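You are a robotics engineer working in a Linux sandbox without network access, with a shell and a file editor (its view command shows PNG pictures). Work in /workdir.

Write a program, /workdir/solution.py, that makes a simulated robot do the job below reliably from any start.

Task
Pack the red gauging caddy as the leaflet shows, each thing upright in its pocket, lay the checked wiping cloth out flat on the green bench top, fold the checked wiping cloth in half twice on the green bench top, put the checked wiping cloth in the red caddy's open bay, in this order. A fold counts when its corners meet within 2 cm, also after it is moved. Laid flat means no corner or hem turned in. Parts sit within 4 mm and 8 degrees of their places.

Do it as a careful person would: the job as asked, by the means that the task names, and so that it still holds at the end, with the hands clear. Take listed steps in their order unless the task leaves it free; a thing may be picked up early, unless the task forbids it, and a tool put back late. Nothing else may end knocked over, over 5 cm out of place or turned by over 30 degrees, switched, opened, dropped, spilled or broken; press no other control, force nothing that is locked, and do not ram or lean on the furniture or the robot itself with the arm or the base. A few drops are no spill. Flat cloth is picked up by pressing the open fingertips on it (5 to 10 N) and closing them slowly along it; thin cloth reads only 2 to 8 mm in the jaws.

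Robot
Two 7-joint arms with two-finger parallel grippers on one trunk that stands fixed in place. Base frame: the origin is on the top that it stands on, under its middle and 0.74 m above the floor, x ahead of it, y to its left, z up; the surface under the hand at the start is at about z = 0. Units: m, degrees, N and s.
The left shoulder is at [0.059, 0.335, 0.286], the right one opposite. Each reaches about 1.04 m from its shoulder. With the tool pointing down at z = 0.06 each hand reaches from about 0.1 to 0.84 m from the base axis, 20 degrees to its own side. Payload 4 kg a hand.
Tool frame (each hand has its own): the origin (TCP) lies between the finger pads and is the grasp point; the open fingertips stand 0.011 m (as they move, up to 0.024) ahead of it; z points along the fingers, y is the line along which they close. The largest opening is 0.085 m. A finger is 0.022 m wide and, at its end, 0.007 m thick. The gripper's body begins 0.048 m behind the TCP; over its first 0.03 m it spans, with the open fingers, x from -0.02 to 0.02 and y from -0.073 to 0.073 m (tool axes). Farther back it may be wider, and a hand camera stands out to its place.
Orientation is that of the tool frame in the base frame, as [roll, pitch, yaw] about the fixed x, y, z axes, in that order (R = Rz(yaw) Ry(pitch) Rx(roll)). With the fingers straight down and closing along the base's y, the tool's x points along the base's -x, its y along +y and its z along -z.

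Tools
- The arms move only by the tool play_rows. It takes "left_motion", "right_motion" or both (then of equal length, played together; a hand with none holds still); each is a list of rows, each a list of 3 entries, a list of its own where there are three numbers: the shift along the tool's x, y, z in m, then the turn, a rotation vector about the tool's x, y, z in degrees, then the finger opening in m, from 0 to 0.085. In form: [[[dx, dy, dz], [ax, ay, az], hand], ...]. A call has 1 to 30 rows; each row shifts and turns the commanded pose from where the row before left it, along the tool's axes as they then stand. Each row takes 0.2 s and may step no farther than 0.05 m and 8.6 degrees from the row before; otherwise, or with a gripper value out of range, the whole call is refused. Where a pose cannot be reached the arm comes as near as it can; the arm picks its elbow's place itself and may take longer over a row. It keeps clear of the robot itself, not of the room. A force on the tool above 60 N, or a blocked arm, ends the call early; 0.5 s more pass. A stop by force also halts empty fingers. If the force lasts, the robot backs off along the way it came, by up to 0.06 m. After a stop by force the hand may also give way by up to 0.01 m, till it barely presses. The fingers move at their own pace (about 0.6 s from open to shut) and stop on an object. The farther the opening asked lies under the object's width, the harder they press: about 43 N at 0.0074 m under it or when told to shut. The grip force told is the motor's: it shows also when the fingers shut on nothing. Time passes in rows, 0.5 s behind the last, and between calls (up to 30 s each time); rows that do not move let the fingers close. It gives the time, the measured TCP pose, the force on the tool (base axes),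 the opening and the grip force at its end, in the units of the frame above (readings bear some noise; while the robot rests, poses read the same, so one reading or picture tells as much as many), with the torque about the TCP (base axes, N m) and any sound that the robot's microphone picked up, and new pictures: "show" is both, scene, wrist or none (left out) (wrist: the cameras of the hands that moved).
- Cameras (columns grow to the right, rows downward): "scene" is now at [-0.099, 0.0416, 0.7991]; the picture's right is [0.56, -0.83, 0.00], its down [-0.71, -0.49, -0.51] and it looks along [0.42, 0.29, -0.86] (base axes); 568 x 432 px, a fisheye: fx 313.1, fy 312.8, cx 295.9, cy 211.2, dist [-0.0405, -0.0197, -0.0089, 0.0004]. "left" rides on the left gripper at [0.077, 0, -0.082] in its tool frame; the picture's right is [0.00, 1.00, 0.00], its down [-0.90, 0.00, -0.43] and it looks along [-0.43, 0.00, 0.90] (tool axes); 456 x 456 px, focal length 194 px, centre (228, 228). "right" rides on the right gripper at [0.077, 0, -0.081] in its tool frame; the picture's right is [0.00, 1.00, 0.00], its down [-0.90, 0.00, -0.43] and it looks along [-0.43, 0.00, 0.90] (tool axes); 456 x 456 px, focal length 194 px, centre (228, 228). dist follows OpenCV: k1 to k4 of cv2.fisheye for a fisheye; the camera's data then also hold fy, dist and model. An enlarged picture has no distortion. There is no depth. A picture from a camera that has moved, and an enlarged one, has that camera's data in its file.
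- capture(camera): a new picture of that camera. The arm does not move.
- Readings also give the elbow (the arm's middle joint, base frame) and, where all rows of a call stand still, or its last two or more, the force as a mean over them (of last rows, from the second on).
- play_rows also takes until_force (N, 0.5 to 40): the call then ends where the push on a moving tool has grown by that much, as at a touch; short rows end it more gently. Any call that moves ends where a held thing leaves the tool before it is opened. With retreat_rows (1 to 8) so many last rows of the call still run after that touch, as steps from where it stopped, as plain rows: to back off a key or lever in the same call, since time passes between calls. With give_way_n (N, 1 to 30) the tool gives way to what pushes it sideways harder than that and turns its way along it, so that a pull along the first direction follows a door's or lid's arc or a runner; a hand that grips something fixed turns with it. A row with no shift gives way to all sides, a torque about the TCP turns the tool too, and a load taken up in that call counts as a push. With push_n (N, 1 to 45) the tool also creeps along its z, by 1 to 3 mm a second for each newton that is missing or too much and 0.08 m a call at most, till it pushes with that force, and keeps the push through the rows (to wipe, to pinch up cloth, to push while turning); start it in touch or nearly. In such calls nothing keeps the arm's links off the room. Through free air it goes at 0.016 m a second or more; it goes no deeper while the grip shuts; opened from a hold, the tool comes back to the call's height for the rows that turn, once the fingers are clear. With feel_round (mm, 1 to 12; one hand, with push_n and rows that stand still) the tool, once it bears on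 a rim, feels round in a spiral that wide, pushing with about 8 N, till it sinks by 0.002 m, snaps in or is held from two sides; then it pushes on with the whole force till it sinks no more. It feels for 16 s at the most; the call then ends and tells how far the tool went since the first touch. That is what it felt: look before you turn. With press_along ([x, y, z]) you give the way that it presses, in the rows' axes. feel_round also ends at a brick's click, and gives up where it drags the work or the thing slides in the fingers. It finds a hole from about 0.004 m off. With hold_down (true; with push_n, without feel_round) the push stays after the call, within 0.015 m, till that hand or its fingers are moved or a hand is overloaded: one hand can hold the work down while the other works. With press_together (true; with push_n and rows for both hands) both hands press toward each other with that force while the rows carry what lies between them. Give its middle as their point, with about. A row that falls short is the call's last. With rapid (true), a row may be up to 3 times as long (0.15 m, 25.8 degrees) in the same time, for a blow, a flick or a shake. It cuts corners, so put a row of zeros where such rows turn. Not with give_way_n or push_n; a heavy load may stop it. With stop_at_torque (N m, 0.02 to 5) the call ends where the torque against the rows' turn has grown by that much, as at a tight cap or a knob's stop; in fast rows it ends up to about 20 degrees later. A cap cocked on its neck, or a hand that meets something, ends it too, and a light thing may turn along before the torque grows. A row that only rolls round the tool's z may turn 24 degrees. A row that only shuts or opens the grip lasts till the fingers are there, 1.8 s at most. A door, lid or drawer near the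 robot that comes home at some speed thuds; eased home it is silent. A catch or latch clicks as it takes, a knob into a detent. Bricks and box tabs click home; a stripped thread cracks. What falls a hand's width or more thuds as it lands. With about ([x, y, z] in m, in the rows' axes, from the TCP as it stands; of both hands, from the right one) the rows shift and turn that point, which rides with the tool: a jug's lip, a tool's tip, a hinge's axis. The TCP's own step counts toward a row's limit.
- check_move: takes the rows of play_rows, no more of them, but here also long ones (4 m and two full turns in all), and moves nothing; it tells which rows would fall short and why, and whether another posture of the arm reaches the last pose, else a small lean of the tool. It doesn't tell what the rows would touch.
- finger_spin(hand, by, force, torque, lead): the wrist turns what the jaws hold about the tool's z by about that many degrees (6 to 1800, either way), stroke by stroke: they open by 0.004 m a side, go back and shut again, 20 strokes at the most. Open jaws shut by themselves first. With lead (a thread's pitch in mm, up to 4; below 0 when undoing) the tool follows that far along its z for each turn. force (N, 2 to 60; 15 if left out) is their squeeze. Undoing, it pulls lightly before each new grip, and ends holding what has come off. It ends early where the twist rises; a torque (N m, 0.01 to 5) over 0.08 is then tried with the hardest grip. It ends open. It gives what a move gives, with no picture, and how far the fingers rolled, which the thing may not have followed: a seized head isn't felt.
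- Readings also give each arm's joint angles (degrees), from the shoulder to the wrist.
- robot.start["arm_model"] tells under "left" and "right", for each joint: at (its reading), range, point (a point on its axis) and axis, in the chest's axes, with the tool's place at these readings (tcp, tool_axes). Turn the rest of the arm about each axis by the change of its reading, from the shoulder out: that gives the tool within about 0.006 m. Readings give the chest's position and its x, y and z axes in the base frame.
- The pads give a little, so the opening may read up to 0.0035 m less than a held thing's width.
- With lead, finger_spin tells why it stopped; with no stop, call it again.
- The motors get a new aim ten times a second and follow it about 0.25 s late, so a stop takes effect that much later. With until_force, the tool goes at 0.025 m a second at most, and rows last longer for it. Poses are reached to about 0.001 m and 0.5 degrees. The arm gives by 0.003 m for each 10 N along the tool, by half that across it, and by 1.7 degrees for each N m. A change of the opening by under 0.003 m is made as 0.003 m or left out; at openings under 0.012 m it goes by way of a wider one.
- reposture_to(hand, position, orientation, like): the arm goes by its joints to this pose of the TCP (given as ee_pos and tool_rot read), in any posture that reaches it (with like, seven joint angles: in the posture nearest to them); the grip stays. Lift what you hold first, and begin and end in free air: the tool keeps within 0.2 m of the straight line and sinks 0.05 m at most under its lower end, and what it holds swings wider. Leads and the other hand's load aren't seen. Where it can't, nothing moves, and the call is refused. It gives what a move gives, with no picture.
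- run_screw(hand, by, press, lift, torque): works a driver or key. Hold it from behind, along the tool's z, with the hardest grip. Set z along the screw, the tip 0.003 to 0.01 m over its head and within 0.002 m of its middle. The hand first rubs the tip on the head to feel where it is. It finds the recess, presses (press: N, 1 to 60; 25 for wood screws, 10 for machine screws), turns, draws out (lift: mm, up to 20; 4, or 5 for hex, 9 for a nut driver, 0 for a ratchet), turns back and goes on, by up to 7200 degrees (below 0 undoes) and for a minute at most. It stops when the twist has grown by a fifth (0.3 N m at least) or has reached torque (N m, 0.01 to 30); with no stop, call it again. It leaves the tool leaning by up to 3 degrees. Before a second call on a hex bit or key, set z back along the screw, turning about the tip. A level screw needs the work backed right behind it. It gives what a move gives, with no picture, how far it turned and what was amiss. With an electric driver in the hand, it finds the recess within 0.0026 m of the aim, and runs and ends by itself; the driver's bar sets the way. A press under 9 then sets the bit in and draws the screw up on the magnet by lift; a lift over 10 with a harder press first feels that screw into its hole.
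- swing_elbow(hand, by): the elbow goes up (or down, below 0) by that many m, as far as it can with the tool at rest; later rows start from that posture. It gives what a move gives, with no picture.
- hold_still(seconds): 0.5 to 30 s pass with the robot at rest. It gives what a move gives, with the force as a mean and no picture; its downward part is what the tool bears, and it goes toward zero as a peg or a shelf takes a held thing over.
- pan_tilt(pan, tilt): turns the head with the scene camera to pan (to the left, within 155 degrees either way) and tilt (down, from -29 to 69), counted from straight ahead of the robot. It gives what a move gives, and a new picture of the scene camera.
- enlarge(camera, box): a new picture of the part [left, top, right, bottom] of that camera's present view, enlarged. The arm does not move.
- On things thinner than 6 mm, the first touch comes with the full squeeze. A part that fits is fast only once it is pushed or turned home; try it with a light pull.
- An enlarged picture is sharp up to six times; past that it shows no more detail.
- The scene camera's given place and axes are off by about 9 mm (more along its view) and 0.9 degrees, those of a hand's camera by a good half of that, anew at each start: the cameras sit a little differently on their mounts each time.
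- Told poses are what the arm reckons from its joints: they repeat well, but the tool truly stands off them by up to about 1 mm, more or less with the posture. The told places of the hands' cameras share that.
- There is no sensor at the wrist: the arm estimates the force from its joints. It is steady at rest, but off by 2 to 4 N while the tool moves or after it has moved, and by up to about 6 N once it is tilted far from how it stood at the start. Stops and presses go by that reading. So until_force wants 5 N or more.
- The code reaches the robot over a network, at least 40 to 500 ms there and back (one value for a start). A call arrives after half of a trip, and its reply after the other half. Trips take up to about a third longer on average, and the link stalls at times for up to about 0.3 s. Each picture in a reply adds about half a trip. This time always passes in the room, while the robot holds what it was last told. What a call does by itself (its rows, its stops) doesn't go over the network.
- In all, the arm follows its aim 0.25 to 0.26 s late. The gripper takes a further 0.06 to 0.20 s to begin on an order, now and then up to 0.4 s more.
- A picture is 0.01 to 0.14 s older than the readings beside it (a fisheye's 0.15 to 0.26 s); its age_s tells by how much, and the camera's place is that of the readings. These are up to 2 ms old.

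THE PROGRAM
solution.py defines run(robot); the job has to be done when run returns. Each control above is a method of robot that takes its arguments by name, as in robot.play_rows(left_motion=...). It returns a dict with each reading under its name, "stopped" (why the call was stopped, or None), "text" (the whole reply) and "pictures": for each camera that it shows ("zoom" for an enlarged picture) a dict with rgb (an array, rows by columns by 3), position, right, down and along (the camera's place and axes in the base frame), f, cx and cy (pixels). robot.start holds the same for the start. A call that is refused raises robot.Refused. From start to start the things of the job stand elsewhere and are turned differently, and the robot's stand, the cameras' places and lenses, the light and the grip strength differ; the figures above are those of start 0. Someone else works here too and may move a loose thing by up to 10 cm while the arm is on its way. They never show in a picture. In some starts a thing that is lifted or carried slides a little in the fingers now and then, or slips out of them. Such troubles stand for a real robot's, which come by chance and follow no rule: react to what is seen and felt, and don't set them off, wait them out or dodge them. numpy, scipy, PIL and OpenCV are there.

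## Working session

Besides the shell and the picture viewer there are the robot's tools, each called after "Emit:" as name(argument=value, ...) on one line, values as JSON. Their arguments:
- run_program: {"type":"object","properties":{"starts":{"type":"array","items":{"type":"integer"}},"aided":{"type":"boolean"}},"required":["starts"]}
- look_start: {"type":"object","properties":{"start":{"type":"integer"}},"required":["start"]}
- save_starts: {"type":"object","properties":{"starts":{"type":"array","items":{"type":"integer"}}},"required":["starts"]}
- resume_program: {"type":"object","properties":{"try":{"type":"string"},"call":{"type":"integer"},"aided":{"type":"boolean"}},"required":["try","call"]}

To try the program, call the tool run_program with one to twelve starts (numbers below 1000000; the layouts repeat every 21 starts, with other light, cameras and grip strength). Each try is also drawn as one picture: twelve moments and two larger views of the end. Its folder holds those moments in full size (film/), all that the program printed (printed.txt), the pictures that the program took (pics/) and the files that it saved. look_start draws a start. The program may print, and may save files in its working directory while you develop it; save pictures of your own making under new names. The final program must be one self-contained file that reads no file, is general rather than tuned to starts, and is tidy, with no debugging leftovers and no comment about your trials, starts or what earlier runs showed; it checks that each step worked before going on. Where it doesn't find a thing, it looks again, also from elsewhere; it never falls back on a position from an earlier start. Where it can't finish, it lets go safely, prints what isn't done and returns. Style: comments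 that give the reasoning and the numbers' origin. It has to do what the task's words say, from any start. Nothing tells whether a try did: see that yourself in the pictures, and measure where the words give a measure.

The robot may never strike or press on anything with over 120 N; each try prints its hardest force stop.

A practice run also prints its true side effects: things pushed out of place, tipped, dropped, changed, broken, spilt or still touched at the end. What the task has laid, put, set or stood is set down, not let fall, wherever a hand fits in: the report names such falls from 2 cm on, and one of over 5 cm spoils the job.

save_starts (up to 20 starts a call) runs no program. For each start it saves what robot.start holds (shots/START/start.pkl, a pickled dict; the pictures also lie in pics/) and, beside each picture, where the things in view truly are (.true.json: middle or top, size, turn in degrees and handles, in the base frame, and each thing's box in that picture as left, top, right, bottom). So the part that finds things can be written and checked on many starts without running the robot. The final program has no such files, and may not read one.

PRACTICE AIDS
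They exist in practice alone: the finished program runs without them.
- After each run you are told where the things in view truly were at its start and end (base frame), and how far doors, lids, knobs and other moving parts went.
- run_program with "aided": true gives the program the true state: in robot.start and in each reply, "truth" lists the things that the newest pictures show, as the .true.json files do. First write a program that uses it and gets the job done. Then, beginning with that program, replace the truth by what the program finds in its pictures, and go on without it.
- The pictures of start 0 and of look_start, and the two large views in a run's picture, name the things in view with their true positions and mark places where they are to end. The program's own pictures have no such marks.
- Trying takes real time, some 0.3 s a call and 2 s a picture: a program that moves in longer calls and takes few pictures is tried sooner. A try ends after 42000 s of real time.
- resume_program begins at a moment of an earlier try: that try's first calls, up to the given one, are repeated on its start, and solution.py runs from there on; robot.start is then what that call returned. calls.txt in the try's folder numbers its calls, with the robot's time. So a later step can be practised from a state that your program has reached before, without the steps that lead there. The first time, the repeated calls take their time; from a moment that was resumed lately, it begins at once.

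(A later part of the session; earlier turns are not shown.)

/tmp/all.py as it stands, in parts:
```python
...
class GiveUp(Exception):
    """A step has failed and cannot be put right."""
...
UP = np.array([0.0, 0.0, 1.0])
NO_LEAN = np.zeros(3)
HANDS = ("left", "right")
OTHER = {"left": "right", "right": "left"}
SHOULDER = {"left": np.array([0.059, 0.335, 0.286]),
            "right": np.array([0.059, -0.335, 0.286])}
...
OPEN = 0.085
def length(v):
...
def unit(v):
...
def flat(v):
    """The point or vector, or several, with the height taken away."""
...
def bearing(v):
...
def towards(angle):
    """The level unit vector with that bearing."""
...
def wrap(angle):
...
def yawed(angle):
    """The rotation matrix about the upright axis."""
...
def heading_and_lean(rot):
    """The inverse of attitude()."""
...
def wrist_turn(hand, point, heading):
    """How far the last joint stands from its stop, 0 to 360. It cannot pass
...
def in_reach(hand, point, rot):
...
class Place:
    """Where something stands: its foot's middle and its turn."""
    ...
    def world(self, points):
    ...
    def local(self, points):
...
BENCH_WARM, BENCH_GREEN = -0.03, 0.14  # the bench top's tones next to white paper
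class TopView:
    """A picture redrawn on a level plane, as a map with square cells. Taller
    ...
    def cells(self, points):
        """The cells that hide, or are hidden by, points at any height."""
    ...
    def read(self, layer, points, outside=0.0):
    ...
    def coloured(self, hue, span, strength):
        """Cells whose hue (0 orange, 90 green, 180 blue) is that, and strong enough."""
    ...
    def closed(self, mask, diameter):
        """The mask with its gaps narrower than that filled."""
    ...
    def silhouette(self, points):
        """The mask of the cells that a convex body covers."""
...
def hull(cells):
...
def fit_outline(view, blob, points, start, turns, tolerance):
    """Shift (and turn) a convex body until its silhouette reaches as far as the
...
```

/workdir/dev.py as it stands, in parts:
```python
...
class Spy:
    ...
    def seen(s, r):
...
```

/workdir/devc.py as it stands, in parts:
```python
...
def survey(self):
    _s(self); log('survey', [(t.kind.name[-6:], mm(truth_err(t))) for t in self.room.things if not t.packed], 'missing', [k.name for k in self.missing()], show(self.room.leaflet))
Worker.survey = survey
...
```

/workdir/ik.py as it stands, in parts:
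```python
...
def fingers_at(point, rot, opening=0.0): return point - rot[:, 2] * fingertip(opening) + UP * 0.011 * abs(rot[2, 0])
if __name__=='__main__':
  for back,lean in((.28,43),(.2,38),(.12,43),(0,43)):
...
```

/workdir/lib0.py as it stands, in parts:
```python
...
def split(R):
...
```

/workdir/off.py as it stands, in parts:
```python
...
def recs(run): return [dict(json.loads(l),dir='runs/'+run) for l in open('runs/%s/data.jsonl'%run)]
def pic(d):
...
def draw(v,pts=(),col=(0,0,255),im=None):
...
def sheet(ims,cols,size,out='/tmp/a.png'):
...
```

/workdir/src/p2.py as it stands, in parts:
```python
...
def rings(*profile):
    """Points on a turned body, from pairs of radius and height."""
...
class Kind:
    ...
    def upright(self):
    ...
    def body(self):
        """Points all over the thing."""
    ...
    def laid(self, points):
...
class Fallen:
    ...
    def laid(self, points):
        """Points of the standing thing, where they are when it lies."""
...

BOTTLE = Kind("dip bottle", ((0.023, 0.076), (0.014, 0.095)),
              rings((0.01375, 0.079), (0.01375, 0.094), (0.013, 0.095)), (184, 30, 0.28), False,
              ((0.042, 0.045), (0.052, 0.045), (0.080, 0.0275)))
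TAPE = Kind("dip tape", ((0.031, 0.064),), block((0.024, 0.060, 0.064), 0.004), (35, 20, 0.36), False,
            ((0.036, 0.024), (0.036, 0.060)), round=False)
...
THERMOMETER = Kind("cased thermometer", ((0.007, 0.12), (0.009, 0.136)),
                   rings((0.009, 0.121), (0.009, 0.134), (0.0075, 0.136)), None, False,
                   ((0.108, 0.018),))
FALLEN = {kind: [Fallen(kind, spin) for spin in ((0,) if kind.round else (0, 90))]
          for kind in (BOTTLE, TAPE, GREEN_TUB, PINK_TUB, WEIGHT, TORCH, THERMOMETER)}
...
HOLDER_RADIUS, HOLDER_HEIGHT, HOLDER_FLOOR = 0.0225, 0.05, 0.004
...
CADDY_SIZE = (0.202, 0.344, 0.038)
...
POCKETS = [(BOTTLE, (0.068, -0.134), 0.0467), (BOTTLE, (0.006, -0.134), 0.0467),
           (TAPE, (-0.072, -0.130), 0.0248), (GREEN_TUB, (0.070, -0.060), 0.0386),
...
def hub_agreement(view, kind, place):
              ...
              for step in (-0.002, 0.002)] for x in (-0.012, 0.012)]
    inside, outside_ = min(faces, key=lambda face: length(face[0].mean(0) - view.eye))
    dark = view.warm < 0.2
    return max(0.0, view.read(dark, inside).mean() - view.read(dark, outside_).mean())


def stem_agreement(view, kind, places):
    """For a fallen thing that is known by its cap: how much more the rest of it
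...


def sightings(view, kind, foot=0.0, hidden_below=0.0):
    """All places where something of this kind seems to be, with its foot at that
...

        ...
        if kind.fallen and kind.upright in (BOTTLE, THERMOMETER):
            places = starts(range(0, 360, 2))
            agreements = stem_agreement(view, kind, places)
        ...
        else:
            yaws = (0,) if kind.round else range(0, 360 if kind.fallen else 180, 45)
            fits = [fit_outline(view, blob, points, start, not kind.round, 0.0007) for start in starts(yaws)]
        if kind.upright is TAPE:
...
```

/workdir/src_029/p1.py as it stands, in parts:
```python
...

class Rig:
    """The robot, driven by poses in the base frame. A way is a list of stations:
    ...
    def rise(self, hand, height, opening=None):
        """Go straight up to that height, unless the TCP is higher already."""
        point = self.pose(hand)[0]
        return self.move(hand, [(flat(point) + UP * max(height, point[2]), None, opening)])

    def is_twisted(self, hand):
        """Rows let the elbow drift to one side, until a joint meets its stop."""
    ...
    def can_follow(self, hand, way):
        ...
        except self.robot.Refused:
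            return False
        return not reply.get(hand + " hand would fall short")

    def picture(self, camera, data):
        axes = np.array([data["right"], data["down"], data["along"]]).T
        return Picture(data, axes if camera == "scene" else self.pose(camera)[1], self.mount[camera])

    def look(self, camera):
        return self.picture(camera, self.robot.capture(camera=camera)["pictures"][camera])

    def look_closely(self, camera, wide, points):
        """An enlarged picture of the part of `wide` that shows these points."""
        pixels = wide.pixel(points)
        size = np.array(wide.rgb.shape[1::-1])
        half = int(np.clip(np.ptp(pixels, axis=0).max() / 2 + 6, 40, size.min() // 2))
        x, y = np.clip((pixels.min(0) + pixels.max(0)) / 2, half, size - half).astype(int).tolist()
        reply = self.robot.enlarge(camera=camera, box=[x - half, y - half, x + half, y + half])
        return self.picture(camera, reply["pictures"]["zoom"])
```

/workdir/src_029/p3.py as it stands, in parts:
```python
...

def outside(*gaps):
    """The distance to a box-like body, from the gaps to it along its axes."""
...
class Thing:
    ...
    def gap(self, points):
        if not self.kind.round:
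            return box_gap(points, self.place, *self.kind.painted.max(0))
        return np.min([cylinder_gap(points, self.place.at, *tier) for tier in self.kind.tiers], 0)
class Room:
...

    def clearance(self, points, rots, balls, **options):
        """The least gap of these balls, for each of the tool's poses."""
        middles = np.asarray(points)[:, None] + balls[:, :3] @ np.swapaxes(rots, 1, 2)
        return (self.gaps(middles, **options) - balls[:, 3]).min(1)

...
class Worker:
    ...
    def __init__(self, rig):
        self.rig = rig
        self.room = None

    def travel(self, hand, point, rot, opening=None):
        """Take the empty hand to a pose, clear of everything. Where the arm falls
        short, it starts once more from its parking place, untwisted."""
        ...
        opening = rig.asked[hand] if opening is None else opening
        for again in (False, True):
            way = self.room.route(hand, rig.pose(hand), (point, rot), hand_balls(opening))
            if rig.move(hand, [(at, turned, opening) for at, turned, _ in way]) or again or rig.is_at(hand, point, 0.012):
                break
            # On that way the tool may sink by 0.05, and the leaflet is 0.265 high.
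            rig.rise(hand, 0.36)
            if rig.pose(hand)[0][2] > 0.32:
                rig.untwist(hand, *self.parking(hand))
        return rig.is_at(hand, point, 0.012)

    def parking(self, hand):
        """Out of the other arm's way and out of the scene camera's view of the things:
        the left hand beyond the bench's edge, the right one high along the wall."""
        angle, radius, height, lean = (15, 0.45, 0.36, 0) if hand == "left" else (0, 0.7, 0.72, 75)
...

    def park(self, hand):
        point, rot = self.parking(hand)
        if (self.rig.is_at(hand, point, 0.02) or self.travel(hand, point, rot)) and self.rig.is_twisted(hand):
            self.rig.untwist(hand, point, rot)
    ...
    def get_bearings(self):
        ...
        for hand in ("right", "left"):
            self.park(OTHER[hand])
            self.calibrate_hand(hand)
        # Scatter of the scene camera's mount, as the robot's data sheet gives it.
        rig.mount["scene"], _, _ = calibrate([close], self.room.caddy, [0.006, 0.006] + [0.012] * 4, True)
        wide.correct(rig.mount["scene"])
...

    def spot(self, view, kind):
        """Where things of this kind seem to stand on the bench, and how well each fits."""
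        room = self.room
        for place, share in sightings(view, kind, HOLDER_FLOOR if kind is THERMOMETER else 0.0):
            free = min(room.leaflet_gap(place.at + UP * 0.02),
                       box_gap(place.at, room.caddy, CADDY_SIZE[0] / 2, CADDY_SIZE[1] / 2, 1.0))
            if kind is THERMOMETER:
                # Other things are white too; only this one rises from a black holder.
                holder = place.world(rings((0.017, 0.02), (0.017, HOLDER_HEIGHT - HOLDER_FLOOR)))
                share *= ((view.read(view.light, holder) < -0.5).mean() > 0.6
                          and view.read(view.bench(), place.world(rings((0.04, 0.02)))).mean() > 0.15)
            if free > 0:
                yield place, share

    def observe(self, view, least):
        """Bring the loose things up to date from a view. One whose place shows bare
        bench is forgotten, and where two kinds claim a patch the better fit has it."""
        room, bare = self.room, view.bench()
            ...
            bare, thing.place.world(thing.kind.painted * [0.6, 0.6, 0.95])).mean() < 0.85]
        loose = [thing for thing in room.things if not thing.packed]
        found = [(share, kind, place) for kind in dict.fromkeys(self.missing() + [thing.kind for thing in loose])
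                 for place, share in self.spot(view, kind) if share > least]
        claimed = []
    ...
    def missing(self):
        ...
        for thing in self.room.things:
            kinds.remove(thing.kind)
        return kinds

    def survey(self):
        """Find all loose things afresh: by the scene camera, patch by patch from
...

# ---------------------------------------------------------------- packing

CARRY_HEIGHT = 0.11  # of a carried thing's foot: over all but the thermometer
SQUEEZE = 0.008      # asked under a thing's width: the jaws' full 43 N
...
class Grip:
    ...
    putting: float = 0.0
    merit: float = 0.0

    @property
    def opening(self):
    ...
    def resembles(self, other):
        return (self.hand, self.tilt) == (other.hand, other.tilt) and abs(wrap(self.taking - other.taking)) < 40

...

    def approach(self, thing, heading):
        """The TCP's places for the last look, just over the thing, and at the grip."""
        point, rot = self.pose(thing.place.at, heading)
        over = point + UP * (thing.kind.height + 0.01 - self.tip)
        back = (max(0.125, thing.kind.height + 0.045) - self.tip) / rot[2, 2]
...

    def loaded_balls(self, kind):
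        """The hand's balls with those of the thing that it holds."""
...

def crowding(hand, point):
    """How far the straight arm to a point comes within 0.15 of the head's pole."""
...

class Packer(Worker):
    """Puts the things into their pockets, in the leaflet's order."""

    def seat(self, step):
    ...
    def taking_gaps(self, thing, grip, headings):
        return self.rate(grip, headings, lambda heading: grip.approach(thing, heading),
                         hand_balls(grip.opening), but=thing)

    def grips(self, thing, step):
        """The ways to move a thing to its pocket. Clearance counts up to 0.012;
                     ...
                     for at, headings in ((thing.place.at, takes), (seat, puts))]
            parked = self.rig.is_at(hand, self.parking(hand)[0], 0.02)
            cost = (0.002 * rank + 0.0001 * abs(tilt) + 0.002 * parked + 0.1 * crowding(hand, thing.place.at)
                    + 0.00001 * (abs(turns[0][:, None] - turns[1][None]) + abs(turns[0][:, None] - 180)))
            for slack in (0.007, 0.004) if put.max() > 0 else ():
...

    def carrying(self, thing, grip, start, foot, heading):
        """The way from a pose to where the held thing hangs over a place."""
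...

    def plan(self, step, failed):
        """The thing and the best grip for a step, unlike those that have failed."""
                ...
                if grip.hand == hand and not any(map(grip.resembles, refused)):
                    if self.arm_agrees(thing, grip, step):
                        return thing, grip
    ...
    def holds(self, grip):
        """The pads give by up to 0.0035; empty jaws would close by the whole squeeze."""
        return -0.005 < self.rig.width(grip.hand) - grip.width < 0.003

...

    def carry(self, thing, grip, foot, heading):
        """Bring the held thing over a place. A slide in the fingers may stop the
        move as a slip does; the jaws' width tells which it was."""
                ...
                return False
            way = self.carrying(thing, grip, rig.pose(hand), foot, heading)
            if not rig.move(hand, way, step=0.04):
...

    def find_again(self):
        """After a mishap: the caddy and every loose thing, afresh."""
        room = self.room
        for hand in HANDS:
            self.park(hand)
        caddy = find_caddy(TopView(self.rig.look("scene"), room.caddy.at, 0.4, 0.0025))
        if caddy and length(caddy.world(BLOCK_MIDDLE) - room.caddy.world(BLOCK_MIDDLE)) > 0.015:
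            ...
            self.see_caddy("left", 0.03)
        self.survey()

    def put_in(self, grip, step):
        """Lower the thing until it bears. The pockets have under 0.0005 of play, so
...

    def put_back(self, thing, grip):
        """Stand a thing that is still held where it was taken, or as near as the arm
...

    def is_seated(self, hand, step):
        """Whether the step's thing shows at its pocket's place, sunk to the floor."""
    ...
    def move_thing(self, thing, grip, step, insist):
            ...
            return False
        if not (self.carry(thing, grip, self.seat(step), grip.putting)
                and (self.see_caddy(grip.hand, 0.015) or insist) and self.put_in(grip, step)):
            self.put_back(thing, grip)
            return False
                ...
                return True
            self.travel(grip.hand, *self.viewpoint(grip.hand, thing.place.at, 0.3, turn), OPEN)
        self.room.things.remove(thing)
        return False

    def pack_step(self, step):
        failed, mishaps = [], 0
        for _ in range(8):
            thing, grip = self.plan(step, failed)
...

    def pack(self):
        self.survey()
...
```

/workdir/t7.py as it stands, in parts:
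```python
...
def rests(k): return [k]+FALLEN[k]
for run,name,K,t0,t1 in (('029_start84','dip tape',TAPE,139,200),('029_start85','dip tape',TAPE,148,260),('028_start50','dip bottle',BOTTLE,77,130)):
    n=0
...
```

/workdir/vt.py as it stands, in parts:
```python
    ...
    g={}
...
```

```bash
cd /workdir && cat > t8.py <<'E'
from off import *
def showfit(run,file,name,K,half=.1,cell=.0005):
    d=[d for d in recs(run) if d['file']==file][0]
    t=[t for t in d['truth'] if t['name']==name and t['tilt']>45][0]
    v=TopView(pic(d),np.array(t['centre']),half,cell); im=draw(v)
    if K.colour:
        m=v.coloured(*K.colour); e=m&~(cv2.erode(m.astype(np.uint8),np.ones((3,3)))>0); im[e]=(255,255,255)
    for i,k in enumerate([K]+FALLEN[K]):
        s=[(p,sh) for p,sh in sightings(v,k) if length(flat(p.at-t['centre']))<.07]
        if s: cv2.polylines(im,[hull(v.cells(s[0][0].world(k.painted))).round().astype(np.int32)],True,[(0,0,255),(255,0,0),(255,0,255)][i]); cv2.putText(im,'%.2f'%s[0][1],(5,15+15*i),0,.5,[(0,0,255),(255,0,0),(255,0,255)][i])
    return im
if __name__=='__main__':
    sheet([showfit('029_start85','p102_rightZ.png','dip tape',TAPE),showfit('029_start85','p085_sceneZ.png','dip tape',TAPE),showfit('028_start50','p051_sceneZ.png','dip bottle',BOTTLE),showfit('028_start50','p061_right.png','dip bottle',BOTTLE)],4,400)
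E
python t8.py; grep -h "dip tape" runs/029_start85/data.jsonl | python -c "
import sys,json
for l in sys.stdin:
    d=json.loads(l)
    if d['file'].startswith('p102'): print([t for t in d['truth'] if 'tape' in t['name']])"
```

```text
[{'name': 'dip tape', 'centre': [0.23, 0.237, 0.03], 'size': [0.024, 0.06, 0.064], 'yaw': -135.0, 'tilt': 90, 'foot_top_z': [0.0, 0.061]}]
```

View /tmp/a.png

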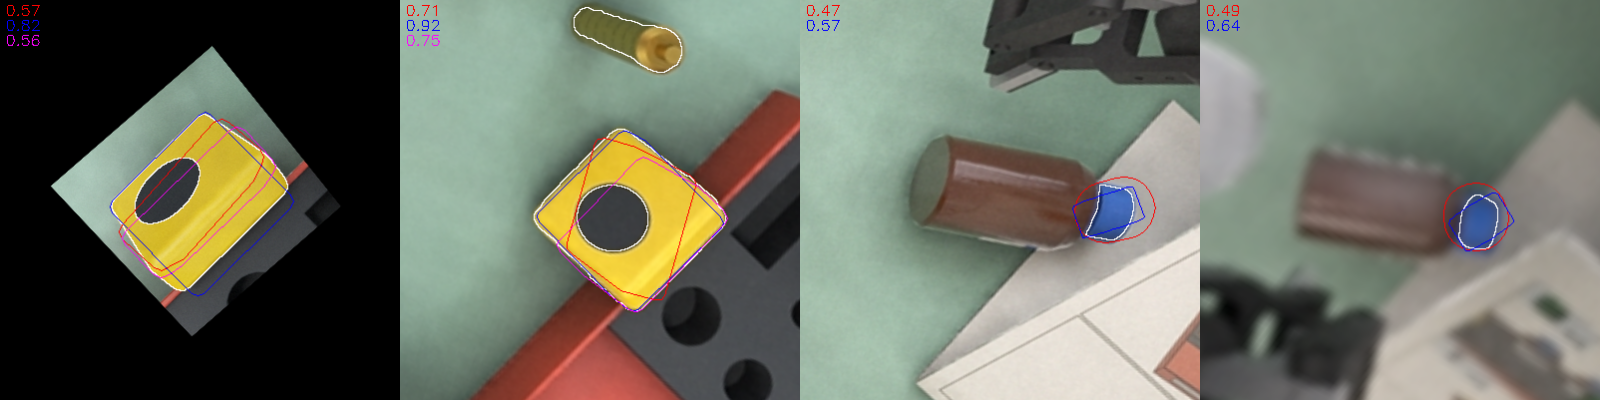

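```bash
cd /workdir && python - <<'E'
def sub(f,a,b,n=1):
    s=open(f).read(); assert s.count(a)==1,(f,a,s.count(a)); open(f,'w').write(s.replace(a,b))
def between(f,a,b,new):
    s=open(f).read(); i=s.index(a); j=s.index(b,i); open(f,'w').write(s[:i]+new+s[j:])
f='src/p2.py'
between(f,'def stem_agreement(','def sightings(','''def stem_agreement(view, kind, place):
    """For a fallen thing that is known by its cap: how much more the rest of it
    stands out from the bench, just inside its outline, than the bench beside it."""
    radius, top = kind.upright.tiers[0]
    axis = place.world(kind.laid(np.outer(np.linspace(0.05, 0.75, 12) * top, UP)))
    aside = unit(np.cross(axis[-1] - axis[0], axis[0] - view.eye))

    def oddness(offsets):
        points = axis[:, None] + np.outer(np.concatenate([offsets, -offsets]), aside)
        light, warm, green = (view.read(layer, points) for layer in (view.light, view.warm, view.green))
        return np.clip(np.maximum(-light / 0.7, np.hypot(green - BENCH_GREEN, warm - BENCH_WARM) / 0.12), 0, 1).mean()

    return oddness(radius * np.array([0.3, 0.6, 0.8, 0.95])) - oddness(radius + np.array([0.001, 0.003, 0.006]))


''')
between(f,'''            places = starts(range(0, 360, 2))''','''        else:
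            yaws = (0,)''','''            start = max(starts(range(0, 360, 2)), key=lambda place: stem_agreement(view, kind, place))
            place, share = fit_outline(view, blob, points, start, False, 0.0007)
            fits = [(place, share * np.clip(stem_agreement(view, kind, start) / 0.3, 0, 1))]
''')
sub(f,"    inside, outside_ = min(faces","    within, around = min(faces"); sub(f,"view.read(dark, inside).mean() - view.read(dark, outside_).mean()","view.read(dark, within).mean() - view.read(dark, around).mean()")

f='src/p1.py'
sub(f,'''class Rig:''','''# The robot stops with these words also when cloth that clung to an open finger drops off.
LEFT_THE_TOOL = "left the tool"


class Rig:''')
sub(f,'''        point = self.pose(hand)[0]
        return self.move(hand, [(flat(point) + UP * max(height, point[2]), None, opening)])''','''        point = self.pose(hand)[0]
        way = [(flat(point) + UP * max(height, point[2]), None, opening)]
        if LEFT_THE_TOOL in (self.move(hand, way) or ""):
            self.move(hand, way)''')

f='src/p3.py'
sub(f,'''box_gap(points, self.place, *self.kind.painted.max(0))''','''box_gap(points, self.place, *abs(self.kind.body).max(0))''')
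sub(f,'''    def clearance(self, points, rots, balls, **options):
        """The least gap of these balls, for each of the tool's poses."""
        middles = np.asarray(points)[:, None] + balls[:, :3] @ np.swapaxes(rots, 1, 2)
''','''    def clearance(self, points, rots, balls, low=False, **options):
        """The least gap of these balls, for each of the tool's poses. With `low` the
        fingertips and the load are meant to be down at the bench top."""
        middles = np.asarray(points)[:, None] + balls[:, :3] @ np.swapaxes(rots, 1, 2)
        if low:
            middles[..., 2] = np.maximum(middles[..., 2], 0.012)
''')
sub(f,'''        self.room = None

''','''        self.room = None
        self.thermometer_spot = None  # where it was stood up, if it has fallen

''')
between(f,'''        for again in (False, True):
            way = self.room.route''','''        return rig.is_at(hand, point, 0.012)''','''        for again in (False, True):
            for _ in range(2):
                way = self.room.route(hand, rig.pose(hand), (point, rot), hand_balls(opening))
                stop = rig.move(hand, [(at, turned, opening) for at, turned, _ in way])
                if LEFT_THE_TOOL not in (stop or ""):
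                    break
            if stop or again or rig.is_at(hand, point, 0.012):
                break
            # On that way the tool may sink by 0.05, and the leaflet is 0.265 high.
            rig.rise(hand, 0.36)
            if rig.pose(hand)[0][2] > 0.32:
                rig.untwist(hand, *self.parking(hand))
''')
between(f,'    def spot(self, view, kind):','    def observe(self','''    def spot(self, view, kind):
        """Where things of this kind seem to be on the bench, and how well each fits."""
        room, in_holder = self.room, kind is THERMOMETER and self.thermometer_spot is None
        for place, share in sightings(view, kind, HOLDER_FLOOR * in_holder):
            free = min(room.leaflet_gap(place.at + UP * 0.02),
                       box_gap(place.at, room.caddy, CADDY_SIZE[0] / 2, CADDY_SIZE[1] / 2, 1.0))
            if in_holder:
                # Other things are white too; only this one rises from a black holder.
                holder = place.world(rings((0.017, 0.02), (0.017, HOLDER_HEIGHT - HOLDER_FLOOR)))
                share *= ((view.read(view.light, holder) < -0.5).mean() > 0.6
                          and view.read(view.bench(), place.world(rings((0.04, 0.02)))).mean() > 0.15)
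            elif kind is THERMOMETER:
                share *= length(place.at - self.thermometer_spot) < 0.02
            if free > 0:
                yield place, share

''')
sub(f,'''        loose = [thing for thing in room.things if not thing.packed]
        found = [(share, kind, place) for kind in dict.fromkeys(self.missing() + [thing.kind for thing in loose])
''','''        standing = [thing.kind for thing in room.things if not (thing.packed or thing.kind.fallen)]
        found = [(share, kind, place) for kind in dict.fromkeys(self.missing() + standing)
''')
sub(f,'''            if kind is THERMOMETER:
                room.holder''','''            if kind is THERMOMETER and self.thermometer_spot is None:
                room.holder''')
sub(f,"kinds.remove(thing.kind)","kinds.remove(thing.kind.upright)")
between(f,'    def survey(self):','''

# ---------------------------------------------------------------- packing''','''    def patches(self):
        """The middles of the bench's parts, from the caddy's near side on."""
        bench = self.room.bench
        return [bench.at(self.room.caddy.at @ bench.u + shift, np.interp(share, (0, 1), (bench.wall, bench.edge)))
                for shift in (-0.25, 0.1, -0.55, 0.45) for share in (0.7, 0.3)]

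    def scene_views(self):
        for hand in HANDS:
            self.park(hand)
        wide = self.rig.look("scene")
        for centre in self.patches():
            close = self.rig.look_closely("scene", wide, centre + patch((-0.17, 0.17), (-0.17, 0.17), 0.04, 2))
            yield TopView(close, centre, 0.32, 0.001)

    def hand_views(self):
        for centre, hand in itertools.product(self.patches()[:4], HANDS):
            if length(flat(centre - SHOULDER[hand])) > 0.25:
                self.park(OTHER[hand])
                self.travel(hand, *self.viewpoint(hand, centre, 0.42), OPEN)
                yield TopView(self.rig.look(hand), centre, 0.35, 0.001)

    def strays(self, view, kind):
        """Where something of this kind seems to stand or lie, apart from the known things."""
        known = np.any([view.silhouette(thing.place.world(thing.kind.body)) for thing in self.room.things]
                       + [~view.seen], 0)
        return [(share, Thing(rest, place)) for rest in [kind] + FALLEN[kind] for place, share in self.spot(view, rest)
                if view.read(known, place.world(rest.painted), 1.0).mean() < 0.5]

    def look_at(self, point, distance, side):
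        """A close view of a point from above, and a little from that side or the opposite one."""
        options = []
        for hand, turn in itertools.product(HANDS, range(60, 301, 30)):
            back = -towards(bearing(point - SHOULDER[hand]) + turn)
            at, rot = self.viewpoint(hand, point + back * 0.04, distance, turn)
            gap = self.room.clearance([at], np.array([rot]), hand_balls(OPEN))[0]
            merit = (min(gap, 0.02) + 0.01 * abs(back @ side) - 0.02 * rot[2, 2] - 0.1 * crowding(hand, at)
                     - 0.00002 * abs(turn - 180) + 0.002 * (not self.is_parked(hand)))
            options.append((merit, hand, at, rot))
        for _, hand, at, rot in sorted(options, key=lambda option: -option[0])[:4]:
            self.park(OTHER[hand])
            if self.travel(hand, at, rot, OPEN):
                break
        close = self.rig.look_closely(hand, self.rig.look(hand), point + rings((0.3 * distance, 0), (0.03, 0.13)))
        return TopView(close, point, 0.2, 0.0005)

    def examine(self, kind, point):
        """Find a thing near a point and tell how it rests; from afar a lying thing can
        look like a standing one. The second view is from its thinner side."""
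        side = NO_LEAN
        for distance, least in ((0.36, 0.45), (0.26, 0.6)):
            found = [stray for stray in self.strays(self.look_at(point, distance, side), kind) if stray[0] > least]
            if not found:
                return False
            thing = max(found, key=lambda stray: stray[0])[1]
            point = flat(thing.place.at)
            side = towards(thing.place.yaw + 90 * np.ptp(thing.kind.body, axis=0)[:2].argmin())
        self.room.things.append(thing)
        return True

    def search(self, views):
        """Examine the likeliest patches of each missing thing's colour."""
        for kind in self.missing():
            hints = sorted((hint for view in views for hint in self.strays(view, kind)), key=lambda hint: -hint[0])
            tried = []
            for share, hint in hints:
                if share > 0.3 and len(tried) < 3 and all(length(hint.place.at - at) > 0.06 for at in tried):
                    tried.append(hint.place.at)
                    if self.examine(kind, flat(hint.place.at)):
                        break

    def survey(self, first=False):
        """Find all loose things afresh: by the scene camera, and what it misses by the
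        hands' cameras. Later on, whatever is not where it was may have fallen over."""
        room = self.room
        before, room.things = room.things, [thing for thing in room.things if thing.packed]
        for source, least in ((self.scene_views, 0.72), (self.hand_views, 0.62)):
            if self.missing():
                views = []
                for view in source():
                    views.append(view)
                    self.observe(view, least)
                    if not self.missing():
                        break
                if not first:
                    room.things = [thing for thing in room.things if any(
                        old.kind is thing.kind and length(old.place.at - thing.place.at) < 0.01 for old in before)]
                    self.search(views)
                    before = before + room.things
''')
sub(f,'''    def park(self, hand):
        point, rot = self.parking(hand)
        if (self.rig.is_at(hand, point, 0.02) or''','''    def is_parked(self, hand):
        return self.rig.is_at(hand, self.parking(hand)[0], 0.02)

    def park(self, hand):
        point, rot = self.parking(hand)
        if (self.is_parked(hand) or''')
sub(f,'''            parked = self.rig.is_at(hand, self.parking(hand)[0], 0.02)
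            cost = (0.002 * rank + 0.0001 * abs(tilt) + 0.002 * parked + 0.1 * crowding(hand, thing.place.at)
''','''            cost = (0.002 * rank + 0.0001 * abs(tilt) + 0.002 * self.is_parked(hand) + 0.1 * crowding(hand, thing.place.at)
''')
# crowding moves up
s=open(f).read(); i=s.index('def crowding('); j=s.index('class Packer('); c=s[i:j]; s=s[:i]+s[j:]; s=s.replace('def outside(*gaps):',c+'def outside(*gaps):'); open(f,'w').write(s)
sub(f,'''    merit: float = 0.0
''','''    merit: float = 0.0
    shift: float = 0.0  # of the jaws along a fallen thing
''')
sub(f,'''        return (self.hand, self.tilt) == (other.hand, other.tilt) and abs(wrap(self.taking - other.taking)) < 40''',
'''        return ((self.hand, self.tilt, self.shift) == (other.hand, other.tilt, other.shift)
                and abs(wrap(self.taking - other.taking)) < 40)''')
sub(f,'''    def approach(self, thing, heading):
        """The TCP's places for the last look, just over the thing, and at the grip."""
        point, rot = self.pose(thing.place.at, heading)
''','''    def on(self, thing):
        """The pose in which the thing is taken."""
        return self.pose(thing.place.world([self.shift, 0, 0]), self.taking)

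    def approach(self, thing, heading):
        """The TCP's places for the last look, just over the thing, and at the grip."""
        point, rot = self.pose(thing.place.world([self.shift, 0, 0]), heading)
''')
between(f,'    def loaded_balls(self, kind):','''

class Packer(''','''    def loaded_balls(self, thing):
        """The hand's balls with those of the thing that it holds."""
        point, rot = self.on(thing)
        load = (thing.place.world(thing.kind.body) - point) @ rot
        return np.vstack([hand_balls(self.width), np.column_stack([load, np.zeros(len(load))])])
''')
sub(f,'''hand_balls(grip.opening), but=thing)

''','''hand_balls(grip.opening), but=thing, low=thing.kind.fallen)

''')
between(f,'    def carrying(self','    def plan(self','''    def carrying(self, thing, grip, start, goal):
        """The way from a pose to where the held thing hangs over its goal."""
        over = (goal[0] + UP * CARRY_HEIGHT, goal[1])
        return self.room.route(grip.hand, start, over, grip.loaded_balls(thing), but=thing)

    def arm_agrees(self, thing, grip, goal):
        """Whether the robot confirms the whole move, with 0.012 to spare toward its trunk."""
        rig = self.rig
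        points, rot = grip.approach(thing, grip.taking)
        lifted = points[-1] + UP * CARRY_HEIGHT
        way = self.room.route(grip.hand, rig.pose(grip.hand), (points[0], rot), hand_balls(OPEN))[::2]
        way += [(point, rot, None) for point in points + [lifted + unit(flat(POLE_AXIS - lifted)) * 0.012]]
        way += self.carrying(thing, grip, (lifted, rot), goal)[::2]
        return rig.can_follow(grip.hand, way + [(*goal, None)])

    def make_room_for(self, hand):
        self.park(OTHER[hand])
        if self.rig.is_twisted(hand):
            self.park(hand)

''')
sub(f,'''            self.park(OTHER[hand])
            if self.rig.is_twisted(hand):
                self.park(hand)
            for thing, grip in options:''','''            self.make_room_for(hand)
            for thing, grip in options:''')
sub(f,"                    if self.arm_agrees(thing, grip, step):","                    if self.arm_agrees(thing, grip, grip.pose(self.seat(step), grip.putting)):")
sub(f,"grip.width < 0.003","grip.width < 0.005")
sub(f,'''    def carry(self, thing, grip, foot, heading):
        """Bring the held thing over a place.''','''    def carry(self, thing, grip, goal):
        """Bring the held thing over its goal.''')
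sub(f,"rig.pose(hand), foot, heading)","rig.pose(hand), goal)")
sub(f,'''    def put_in(self, grip, step):''','''    def put_in(self, grip, step):''')
between(f,'    def put_back(self','    def is_seated','''    def set_down(self, thing, grip, goal):
        """Set a thing that is still held down at a pose, or as near as the arm gets,
        and free the hand. A first touch in mid-air is the force reading's drift."""
        rig, hand, level = self.rig, grip.hand, goal[0][2]
        if self.holds(grip):
            rig.rise(hand, level + CARRY_HEIGHT)
            self.carry(thing, grip, goal)
        for _ in range(2):
            point = rig.pose(hand)[0]
            if self.holds(grip) and point[2] > level + 0.005:
                rig.move(hand, [(flat(point) + UP * (level - 0.005), None, None)], step=0.02, until_force=6.0)
        self.let_go(grip, thing.kind.upright)

''')
sub(f,"self.carry(thing, grip, self.seat(step), grip.putting)","self.carry(thing, grip, grip.pose(self.seat(step), grip.putting))")
sub(f,"self.put_back(thing, grip)","self.set_down(thing, grip, grip.on(thing))")
between(f,'''        self.room.things.remove(thing)
        return False

    def pack_step''','''    def pack(self):''','''        return False

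    def pickups(self, thing):
        """The grips on a fallen thing that have room, best first, each with whether a
        quarter turn of the hand then stands it up. For that the hand must lean
        toward the thing's top; the others serve to lay it where there is room."""
        (tip, across), size, found = thing.kind.grips[0], thing.kind.upright.height, []
        holds = [(turn, across, shift * size) for turn in (0, 180) for shift in (0, -0.25, 0.2)]
        if size < OPEN - 0.016:
            holds += [(turn, size, -0.05 * size) for turn in (90, 270)]
        for hand, (turn, width, shift), tilt in itertools.product(HANDS, holds, TILTS + (52, -52)):
            rights = shift == 0 and tilt * towards(turn)[0] > 0
            for slack in (0.008, 0.004):
                grip = Grip(hand, tip, width, slack, tilt, thing.place.yaw + turn, shift=shift)
                gap = self.taking_gaps(thing, grip, [grip.taking])[0]
                if gap > 0.001:
                    grip.merit = (min(gap, 0.012) + slack / 2 - 0.1 * crowding(hand, thing.place.at)
                                  + (0.015 if rights else -0.0001 * abs(tilt) - 0.1 * abs(shift)))
                    found.append((grip, rights))
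                    break
        return sorted(found, key=lambda option: -option[0].merit)

    def free_spots(self, near):
        """Places on the bare bench top with their merit: room all round, and a short way."""
        for hand in HANDS:
            self.park(hand)
        view = TopView(self.rig.look("scene"), near, 0.5, 0.004)
        room_round = ndimage.distance_transform_edt(view.closed(view.bench(), 0.008))[::10, ::10] * view.cell
        spots = [(spot, min(free, 0.09) - 0.1 * length(spot - near))
                 for spot, free in zip(view.grid[::10, ::10].reshape(-1, 3), room_round.ravel())
                 if free > 0.04 and min(length(flat(spot - base)) for base in (POLE_AXIS, *SHOULDER.values())) > 0.17]
        return sorted(spots, key=lambda spot: -spot[1])[:60]

    def landings(self, thing, grip, rights, spots):
        """The poses that leave a fallen thing on a free spot, with that spot, best first."""
        kind, hand, found = thing.kind, grip.hand, []
        point, rot = grip.on(thing)
        point, rot = thing.place.local(point), yawed(-thing.place.yaw) @ rot
        if rights:
            point, rot = (point - kind.foot) @ kind.turn, kind.turn.T @ rot
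        balls = np.vstack([grip.loaded_balls(thing), hand_balls(OPEN)])
        for (spot, merit), yaw in itertools.product(spots, range(0, 360, 30)):
            at, turned = spot + yawed(yaw) @ point, yawed(yaw) @ rot
            twist = abs(wrist_turn(hand, at, heading_and_lean(turned)[0]) - 180)
            if twist < 100 and all(in_reach(hand, at + UP * up, turned) for up in (0, CARRY_HEIGHT)):
                gap = self.room.clearance([at], np.array([turned]), balls, low=True, but=thing)[0]
                if gap > 0.008:
                    found.append((merit - 0.0002 * twist - 0.5 * crowding(hand, at), (at, turned), spot))
        return sorted(found, key=lambda landing: -landing[0])

    def stand_up(self, thing, failed):
        """Stand a fallen thing on a free spot, or lay it there if that is all that the
        room round it allows. False where it was not found there afterwards."""
        spots = self.free_spots(thing.place.at)
        options = ((grip, goal, spot, rights) for grip, rights in self.pickups(thing)[:30]
                   if not any(map(grip.resembles, failed))
                   for _, goal, spot in self.landings(thing, grip, rights, spots)[:12:4])
        grip, goal, spot, rights = next((option for option in options if self.arm_agrees(thing, *option[:2])), [None] * 4)
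        if grip is None:
            raise GiveUp("the fallen %s cannot be reached" % thing.kind.name)
        (lookout, _, _), rot = grip.approach(thing, grip.taking)
        taken = self.travel(grip.hand, lookout, rot, OPEN) and self.take(thing, grip)
        if taken:
            self.set_down(thing, grip, goal)
            if rights and thing.kind.upright is THERMOMETER:
                self.thermometer_spot = spot
            # The hand leaves what it has just set down as it would any other thing.
            thing.kind, thing.place = thing.kind.upright, Place(spot)
        else:
            failed.append(grip)
        self.park(grip.hand)
        self.room.things.remove(thing)
        return taken and self.examine(thing.kind.upright, spot)

    def pack_step(self, step):
        kind, failed, failed_fallen, mishaps = POCKETS[step][0], [], [], 0
        for _ in range(12):
            thing, grip = self.plan(step, failed)
            if thing is None:
                failed = []
                fallen = [thing for thing in self.room.things if thing.kind in FALLEN[kind]]
                if not (fallen and self.stand_up(fallen[0], failed_fallen)):
                    self.find_again()
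                continue
            (lookout, _, _), rot = grip.approach(thing, grip.taking)
            self.travel(grip.hand, lookout, rot, OPEN)
            planned = thing.place.at
            if not self.confirm(thing, grip):
                # If it has been moved but is still in view, it is known anew by now.
                if thing in self.room.things:
                    failed.append(grip)
                    self.find_again(thing)
            elif length(thing.place.at - planned) < 0.015:
                if (self.taking_gaps(thing, grip, [grip.taking])[0] < 0.001
                        or not self.arm_agrees(thing, grip, grip.pose(self.seat(step), grip.putting))):
                    failed.append(grip)
                elif self.move_thing(thing, grip, step, insist=mishaps > 0):
                    return
                else:
                    mishaps += 1
                    failed += [grip] * (mishaps > 1)
                    self.find_again(thing)
        raise GiveUp("the %s is not in its pocket" % kind.name)

''')
sub(f,'''    def find_again(self):
        """After a mishap: the caddy and every loose thing, afresh."""
        room = self.room
        for hand in HANDS:
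            self.park(hand)
''','''    def find_again(self, doubtful=None):
        """After a mishap: the caddy and every loose thing, afresh."""
        room = self.room
        for hand in HANDS:
            self.park(hand)
        room.things = [thing for thing in room.things if thing is not doubtful]
''')
sub(f,'''        self.survey()
        for step in''','''        self.survey(first=True)
        for step in''')
E
sed -i 's/def survey(self):/def survey(self, **k):/; s/    _s(self); log/    _s(self, **k); log/' devc.py
python t7.py | cut -c1-200 | tail -8; cat t5.py
```

```text
85 p104_scene.png yaw -135.0 [0.024, 0.06, 0.064] 0: 0.668 y44 e[7. 9. 2.] | 1: 0.847 y-133 e[ 10.   8. -18.] | 2: 0.690 y134 e[9. 9. 0.]
50 p046_scene.png yaw 101.0 [0.046, 0.046, 0.095] 0: 0.300 y0 e[13. 16. 24.] | 1: 0.396 y10 e[6. 2. 0.]
50 p049_scene.png yaw 101.0 [0.046, 0.046, 0.095] 0: 0.309 y0 e[ 6. 17. 24.] | 1: 0.407 y10 e[1. 2. 0.]
50 p051_sceneZ.png yaw 101.0 [0.046, 0.046, 0.095] 0: 0.446 y0 e[10. 17. 24.] | 1: 0.589 y10 e[4. 3. 0.]
50 p061_right.png yaw 101.0 [0.046, 0.046, 0.095] 0: 0.471 y0 e[38. -3. 24.] | 1: 0.802 y10 e[0. 1. 0.]
50 p063_left.png yaw 101.0 [0.046, 0.046, 0.095] 
50 p066_right.png yaw 101.0 [0.046, 0.046, 0.095] 
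50 p075_left.png yaw 101.0 [0.046, 0.046, 0.095] 
from vt import *
globals().update(load('p0','p1','p2','p3')); np.set_printoptions(precision=1,suppress=True,linewidth=200)
K={k.name:k for k,_,_ in POCKETS}; seen=set()
for d in sorted(glob.glob('shots/*'),key=lambda d:int(d[6:])):
    if int(d[6:])%21 in seen: continue
    seen.add(int(d[6:])%21)
    S=pickle.load(open(d+'/start.pkl','rb')); T=json.load(open(d+'/pics/000_scene.true.json'))['things']
    class R: start=dict(S)
    rig=Rig(R); w=Packer(rig); lf=[t for t in T if t['name']=='leaflet'][0]
    w.room=Room(Bench(45,-.24,1.24,-.42,.28),Place(np.array([.269,.375,0]),45),Place(flat(lf['centre']),lf['yaw']+180)); w.room.holder=np.array([.117,-.018,0])
    w.room.things=[Thing(K[t['name']],Place(flat(t['centre'])+UP*t['foot_top_z'][0],t['yaw'])) for t in T if t['name'] in K]
    rig.last['right_ee_pos']=w.parking('right')[0]; out=[]; t0=time.time()
    for step in range(8):
        O=sorted([(t,g) for t in w.room.things if t.kind is POCKETS[step][0] and not t.packed for g in w.grips(t,step)],key=lambda o:-o[1].merit)
        if not O: out.append('NONE'); [w.room.things.remove(t) for t in w.room.things if t.kind is POCKETS[step][0] and not t.packed]; continue
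        t,g=O[0]; P,rot=g.approach(t,g.taking); way=w.carrying(t,g,(P[-1]+UP*.11,rot),w.seat(step),g.putting)
        out.append('%s%d/%d/%.0f z%.0f'%(g.hand[0],g.tilt,g.width*1000,g.merit*1000,100*(max(p[2] for p,_,_ in way)-P[-1][2]))); t.place=Place(w.seat(step),45); t.packed=True
        rig.last[g.hand+'_ee_pos']=way[-1][0]; rig.last[OTHER[g.hand]+'_ee_pos']=w.parking(OTHER[g.hand])[0]
    print(d[6:],' | '.join(out),round(time.time()-t0,1))
```

```bash
cd /workdir && python - <<'E'
def sub(f,a,b,n=1):
    s=open(f).read(); assert s.count(a)==1,(f,a,s.count(a)); open(f,'w').write(s.replace(a,b))
f='src/p3.py'
sub(f,'''            # The hand leaves what it has just set down as it would any other thing.
            thing.kind, thing.place = thing.kind.upright, Place(spot)
        else:
            failed.append(grip)
        self.park(grip.hand)
''','''        else:
            failed.append(grip)
        self.park(grip.hand)
''')
sub(f,'''thing.place.at, 0.3, turn), OPEN)
        return False
''','''thing.place.at, 0.3, turn), OPEN)
        # The hand has felt it go in, so it counts as packed unless it turns up elsewhere.
        self.find_again(thing)
        lost = thing.kind in self.missing()
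        self.room.things += [thing] * lost
        return lost
''')
E
cat > t9.py <<'E'
from vt import *
globals().update(load('p0','p1','p2','p3')); np.set_printoptions(precision=1,suppress=True,linewidth=200)
K={k.name:k for k,_,_ in POCKETS}; seen=set(); rng=np.random.default_rng(1); tot={}
for d in sorted(glob.glob('shots/*'),key=lambda d:int(d[6:])):
    if int(d[6:])%21 in seen: continue
    seen.add(int(d[6:])%21)
    S=pickle.load(open(d+'/start.pkl','rb')); T=json.load(open(d+'/pics/000_scene.true.json'))['things']
    class R: start=dict(S)
    rig=Rig(R); w=Packer(rig); lf=[t for t in T if t['name']=='leaflet'][0]; out=[]; t0=time.time()
    for rep in range(3):
        w.room=room=Room(Bench(45,-.24,1.24,-.42,.28),Place(np.array([.269,.375,0]),45),Place(flat(lf['centre']),lf['yaw']+180)); w.room.holder=np.array([.117,-.018,0])
        room.things=[Thing(K[t['name']],Place(flat(t['centre'])+UP*t['foot_top_z'][0],t['yaw'])) for t in T if t['name'] in K]
        n=rng.integers(8)
        for step in range(n+1):
            c=[t for t in room.things if t.kind is POCKETS[step][0] and not t.packed]
            if not c: continue
            t=c[0]
            if step<n: t.place=Place(w.seat(step),45); t.packed=True
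        if t.packed: continue
        t.kind=FALLEN[t.kind][rng.integers(len(FALLEN[t.kind]))]; home=flat(t.place.at)
        for _ in range(100):
            t.place=Place(home+flat(rng.normal(0,.04,3)),rng.uniform(0,360))
            if room.clearance([np.zeros(3)],np.eye(3)[None],np.column_stack([t.place.world(t.kind.body),t.kind.body[:,0]*0]),low=True,but=t)[0]>0: break
        G=home+patch((-.4,.4),(-.4,.4),0,21); free=room.gaps(G+UP*.03,)*0+np.min([box_gap(G,room.caddy,.101,.172,1),room.leaflet_gap(G),.28-G@room.bench.v,G@room.bench.v+.42,G@room.bench.u+.24,.62-G@room.bench.u]+[x.gap(G) for x in room.things],0)-.015
        spots=sorted([(s,min(f,.09)-.1*length(s-t.place.at)) for s,f in zip(G,free) if f>.04 and min(length(flat(s-b)) for b in (POLE_AXIS,*SHOULDER.values()))>.17],key=lambda s:-s[1])[:60]
        r='NONE'
        for g,rights in w.pickups(t)[:30]:
            L=w.landings(t,g,rights,spots)
            if L:
                way=w.carrying(t,g,(g.on(t)[0]+UP*.11,g.on(t)[1]),L[0][1]); gap=room.clearance([p for p,_,_ in way[:-1]],np.array([r for _,r,_ in way[:-1]]),g.loaded_balls(t),but=t).min()
                r='%s %s%d n%d d%.2f g%.0f'%('UP' if rights else 'relay',g.hand[0],g.tilt,len(L),length(L[0][2]-t.place.at),gap*1000); break
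        tot[r.split()[0]]=tot.get(r.split()[0],0)+1; out.append(t.kind.name[-6:]+' '+r)
    print(d[6:],' | '.join(out),round(time.time()-t0,1))
print(tot)
E
python t9.py
```

```text
0 te tub relay l0 n118 d0.15 g44 | te tub UP r-15 n48 d0.27 g23 | bottle relay r15 n31 d0.30 g33 2.2
1 bottle relay l0 n124 d0.23 g20 | te tub UP l-15 n30 d0.18 g52 | te tub relay l-15 n173 d0.18 g22 1.6
2 te tub relay r0 n144 d0.14 g43 | te tub relay l0 n108 d0.15 g24 |  torch relay l0 n128 d0.14 g15 2.1
4  torch UP l-28 n83 d0.18 g0 | bottle NONE | weight relay r-15 n173 d0.14 g18 1.2
5 p tape relay r0 n179 d0.24 g21 | te tub UP l-15 n61 d0.13 g44 |  torch relay l-28 n173 d0.15 g28 1.7
6  torch UP l-15 n64 d0.19 g49 | te tub UP l-28 n33 d0.15 g26 | weight UP l-15 n47 d0.28 g62 1.7
7  torch relay r0 n212 d0.13 g4 | weight relay r0 n140 d0.13 g49 | bottle UP l-15 n22 d0.34 g22 1.7
8 bottle UP r-15 n24 d0.14 g38 |  torch UP l-15 n31 d0.17 g28 | te tub UP r-15 n44 d0.19 g24 1.6
9  torch UP r-15 n47 d0.17 g26 | weight UP l-28 n114 d0.23 g29 | p tape UP r-15 n52 d0.34 g-22 2.6
10  torch UP l40 n91 d0.11 g33 | ometer relay r40 n102 d0.23 g23 | te tub relay l-28 n175 d0.13 g44 1.8
11 te tub relay r40 n79 d0.17 g21 | te tub UP l-15 n52 d0.23 g50 | p tape UP l40 n44 d0.14 g11 2.1
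12 ometer relay r-15 n248 d0.15 g6 | bottle relay l0 n190 d0.24 g33 | ometer UP r-15 n70 d0.17 g14 1.4
13 p tape relay r0 n171 d0.15 g16 |  torch relay r0 n246 d0.17 g58 | bottle relay l-15 n209 d0.21 g24 2.0
14 bottle relay r0 n122 d0.38 g39 |  torch relay l0 n215 d0.14 g56 | bottle UP l-15 n39 d0.36 g36 2.0
15 te tub UP l52 n100 d0.22 g20 | te tub UP r-15 n49 d0.29 g19 | te tub relay l-28 n92 d0.13 g19 2.5
16 te tub relay l15 n136 d0.16 g22 | te tub UP r-15 n59 d0.25 g30 | bottle relay l-28 n86 d0.14 g4 1.9
17 te tub UP r-15 n48 d0.34 g22 | te tub relay r0 n182 d0.18 g67 |  torch relay l0 n214 d0.13 g28 1.9
19 ometer relay r0 n255 d0.12 g43 |  torch relay r40 n108 d0.16 g13 | bottle UP l40 n113 d0.16 g18 2.1
20 te tub relay r15 n147 d0.31 g53 |  torch relay r0 n249 d0.13 g69 | weight UP l-40 n125 d0.19 g5 1.7
24 te tub relay r0 n178 d0.29 g25 | te tub relay r0 n177 d0.28 g41 | weight UP l-15 n59 d0.17 g34 1.6
39 ometer relay r-15 n196 d0.18 g32 | p tape relay r0 n150 d0.32 g27 | te tub UP r-15 n40 d0.22 g10 2.4
{'relay': 35, 'UP': 27, 'NONE': 1}
```

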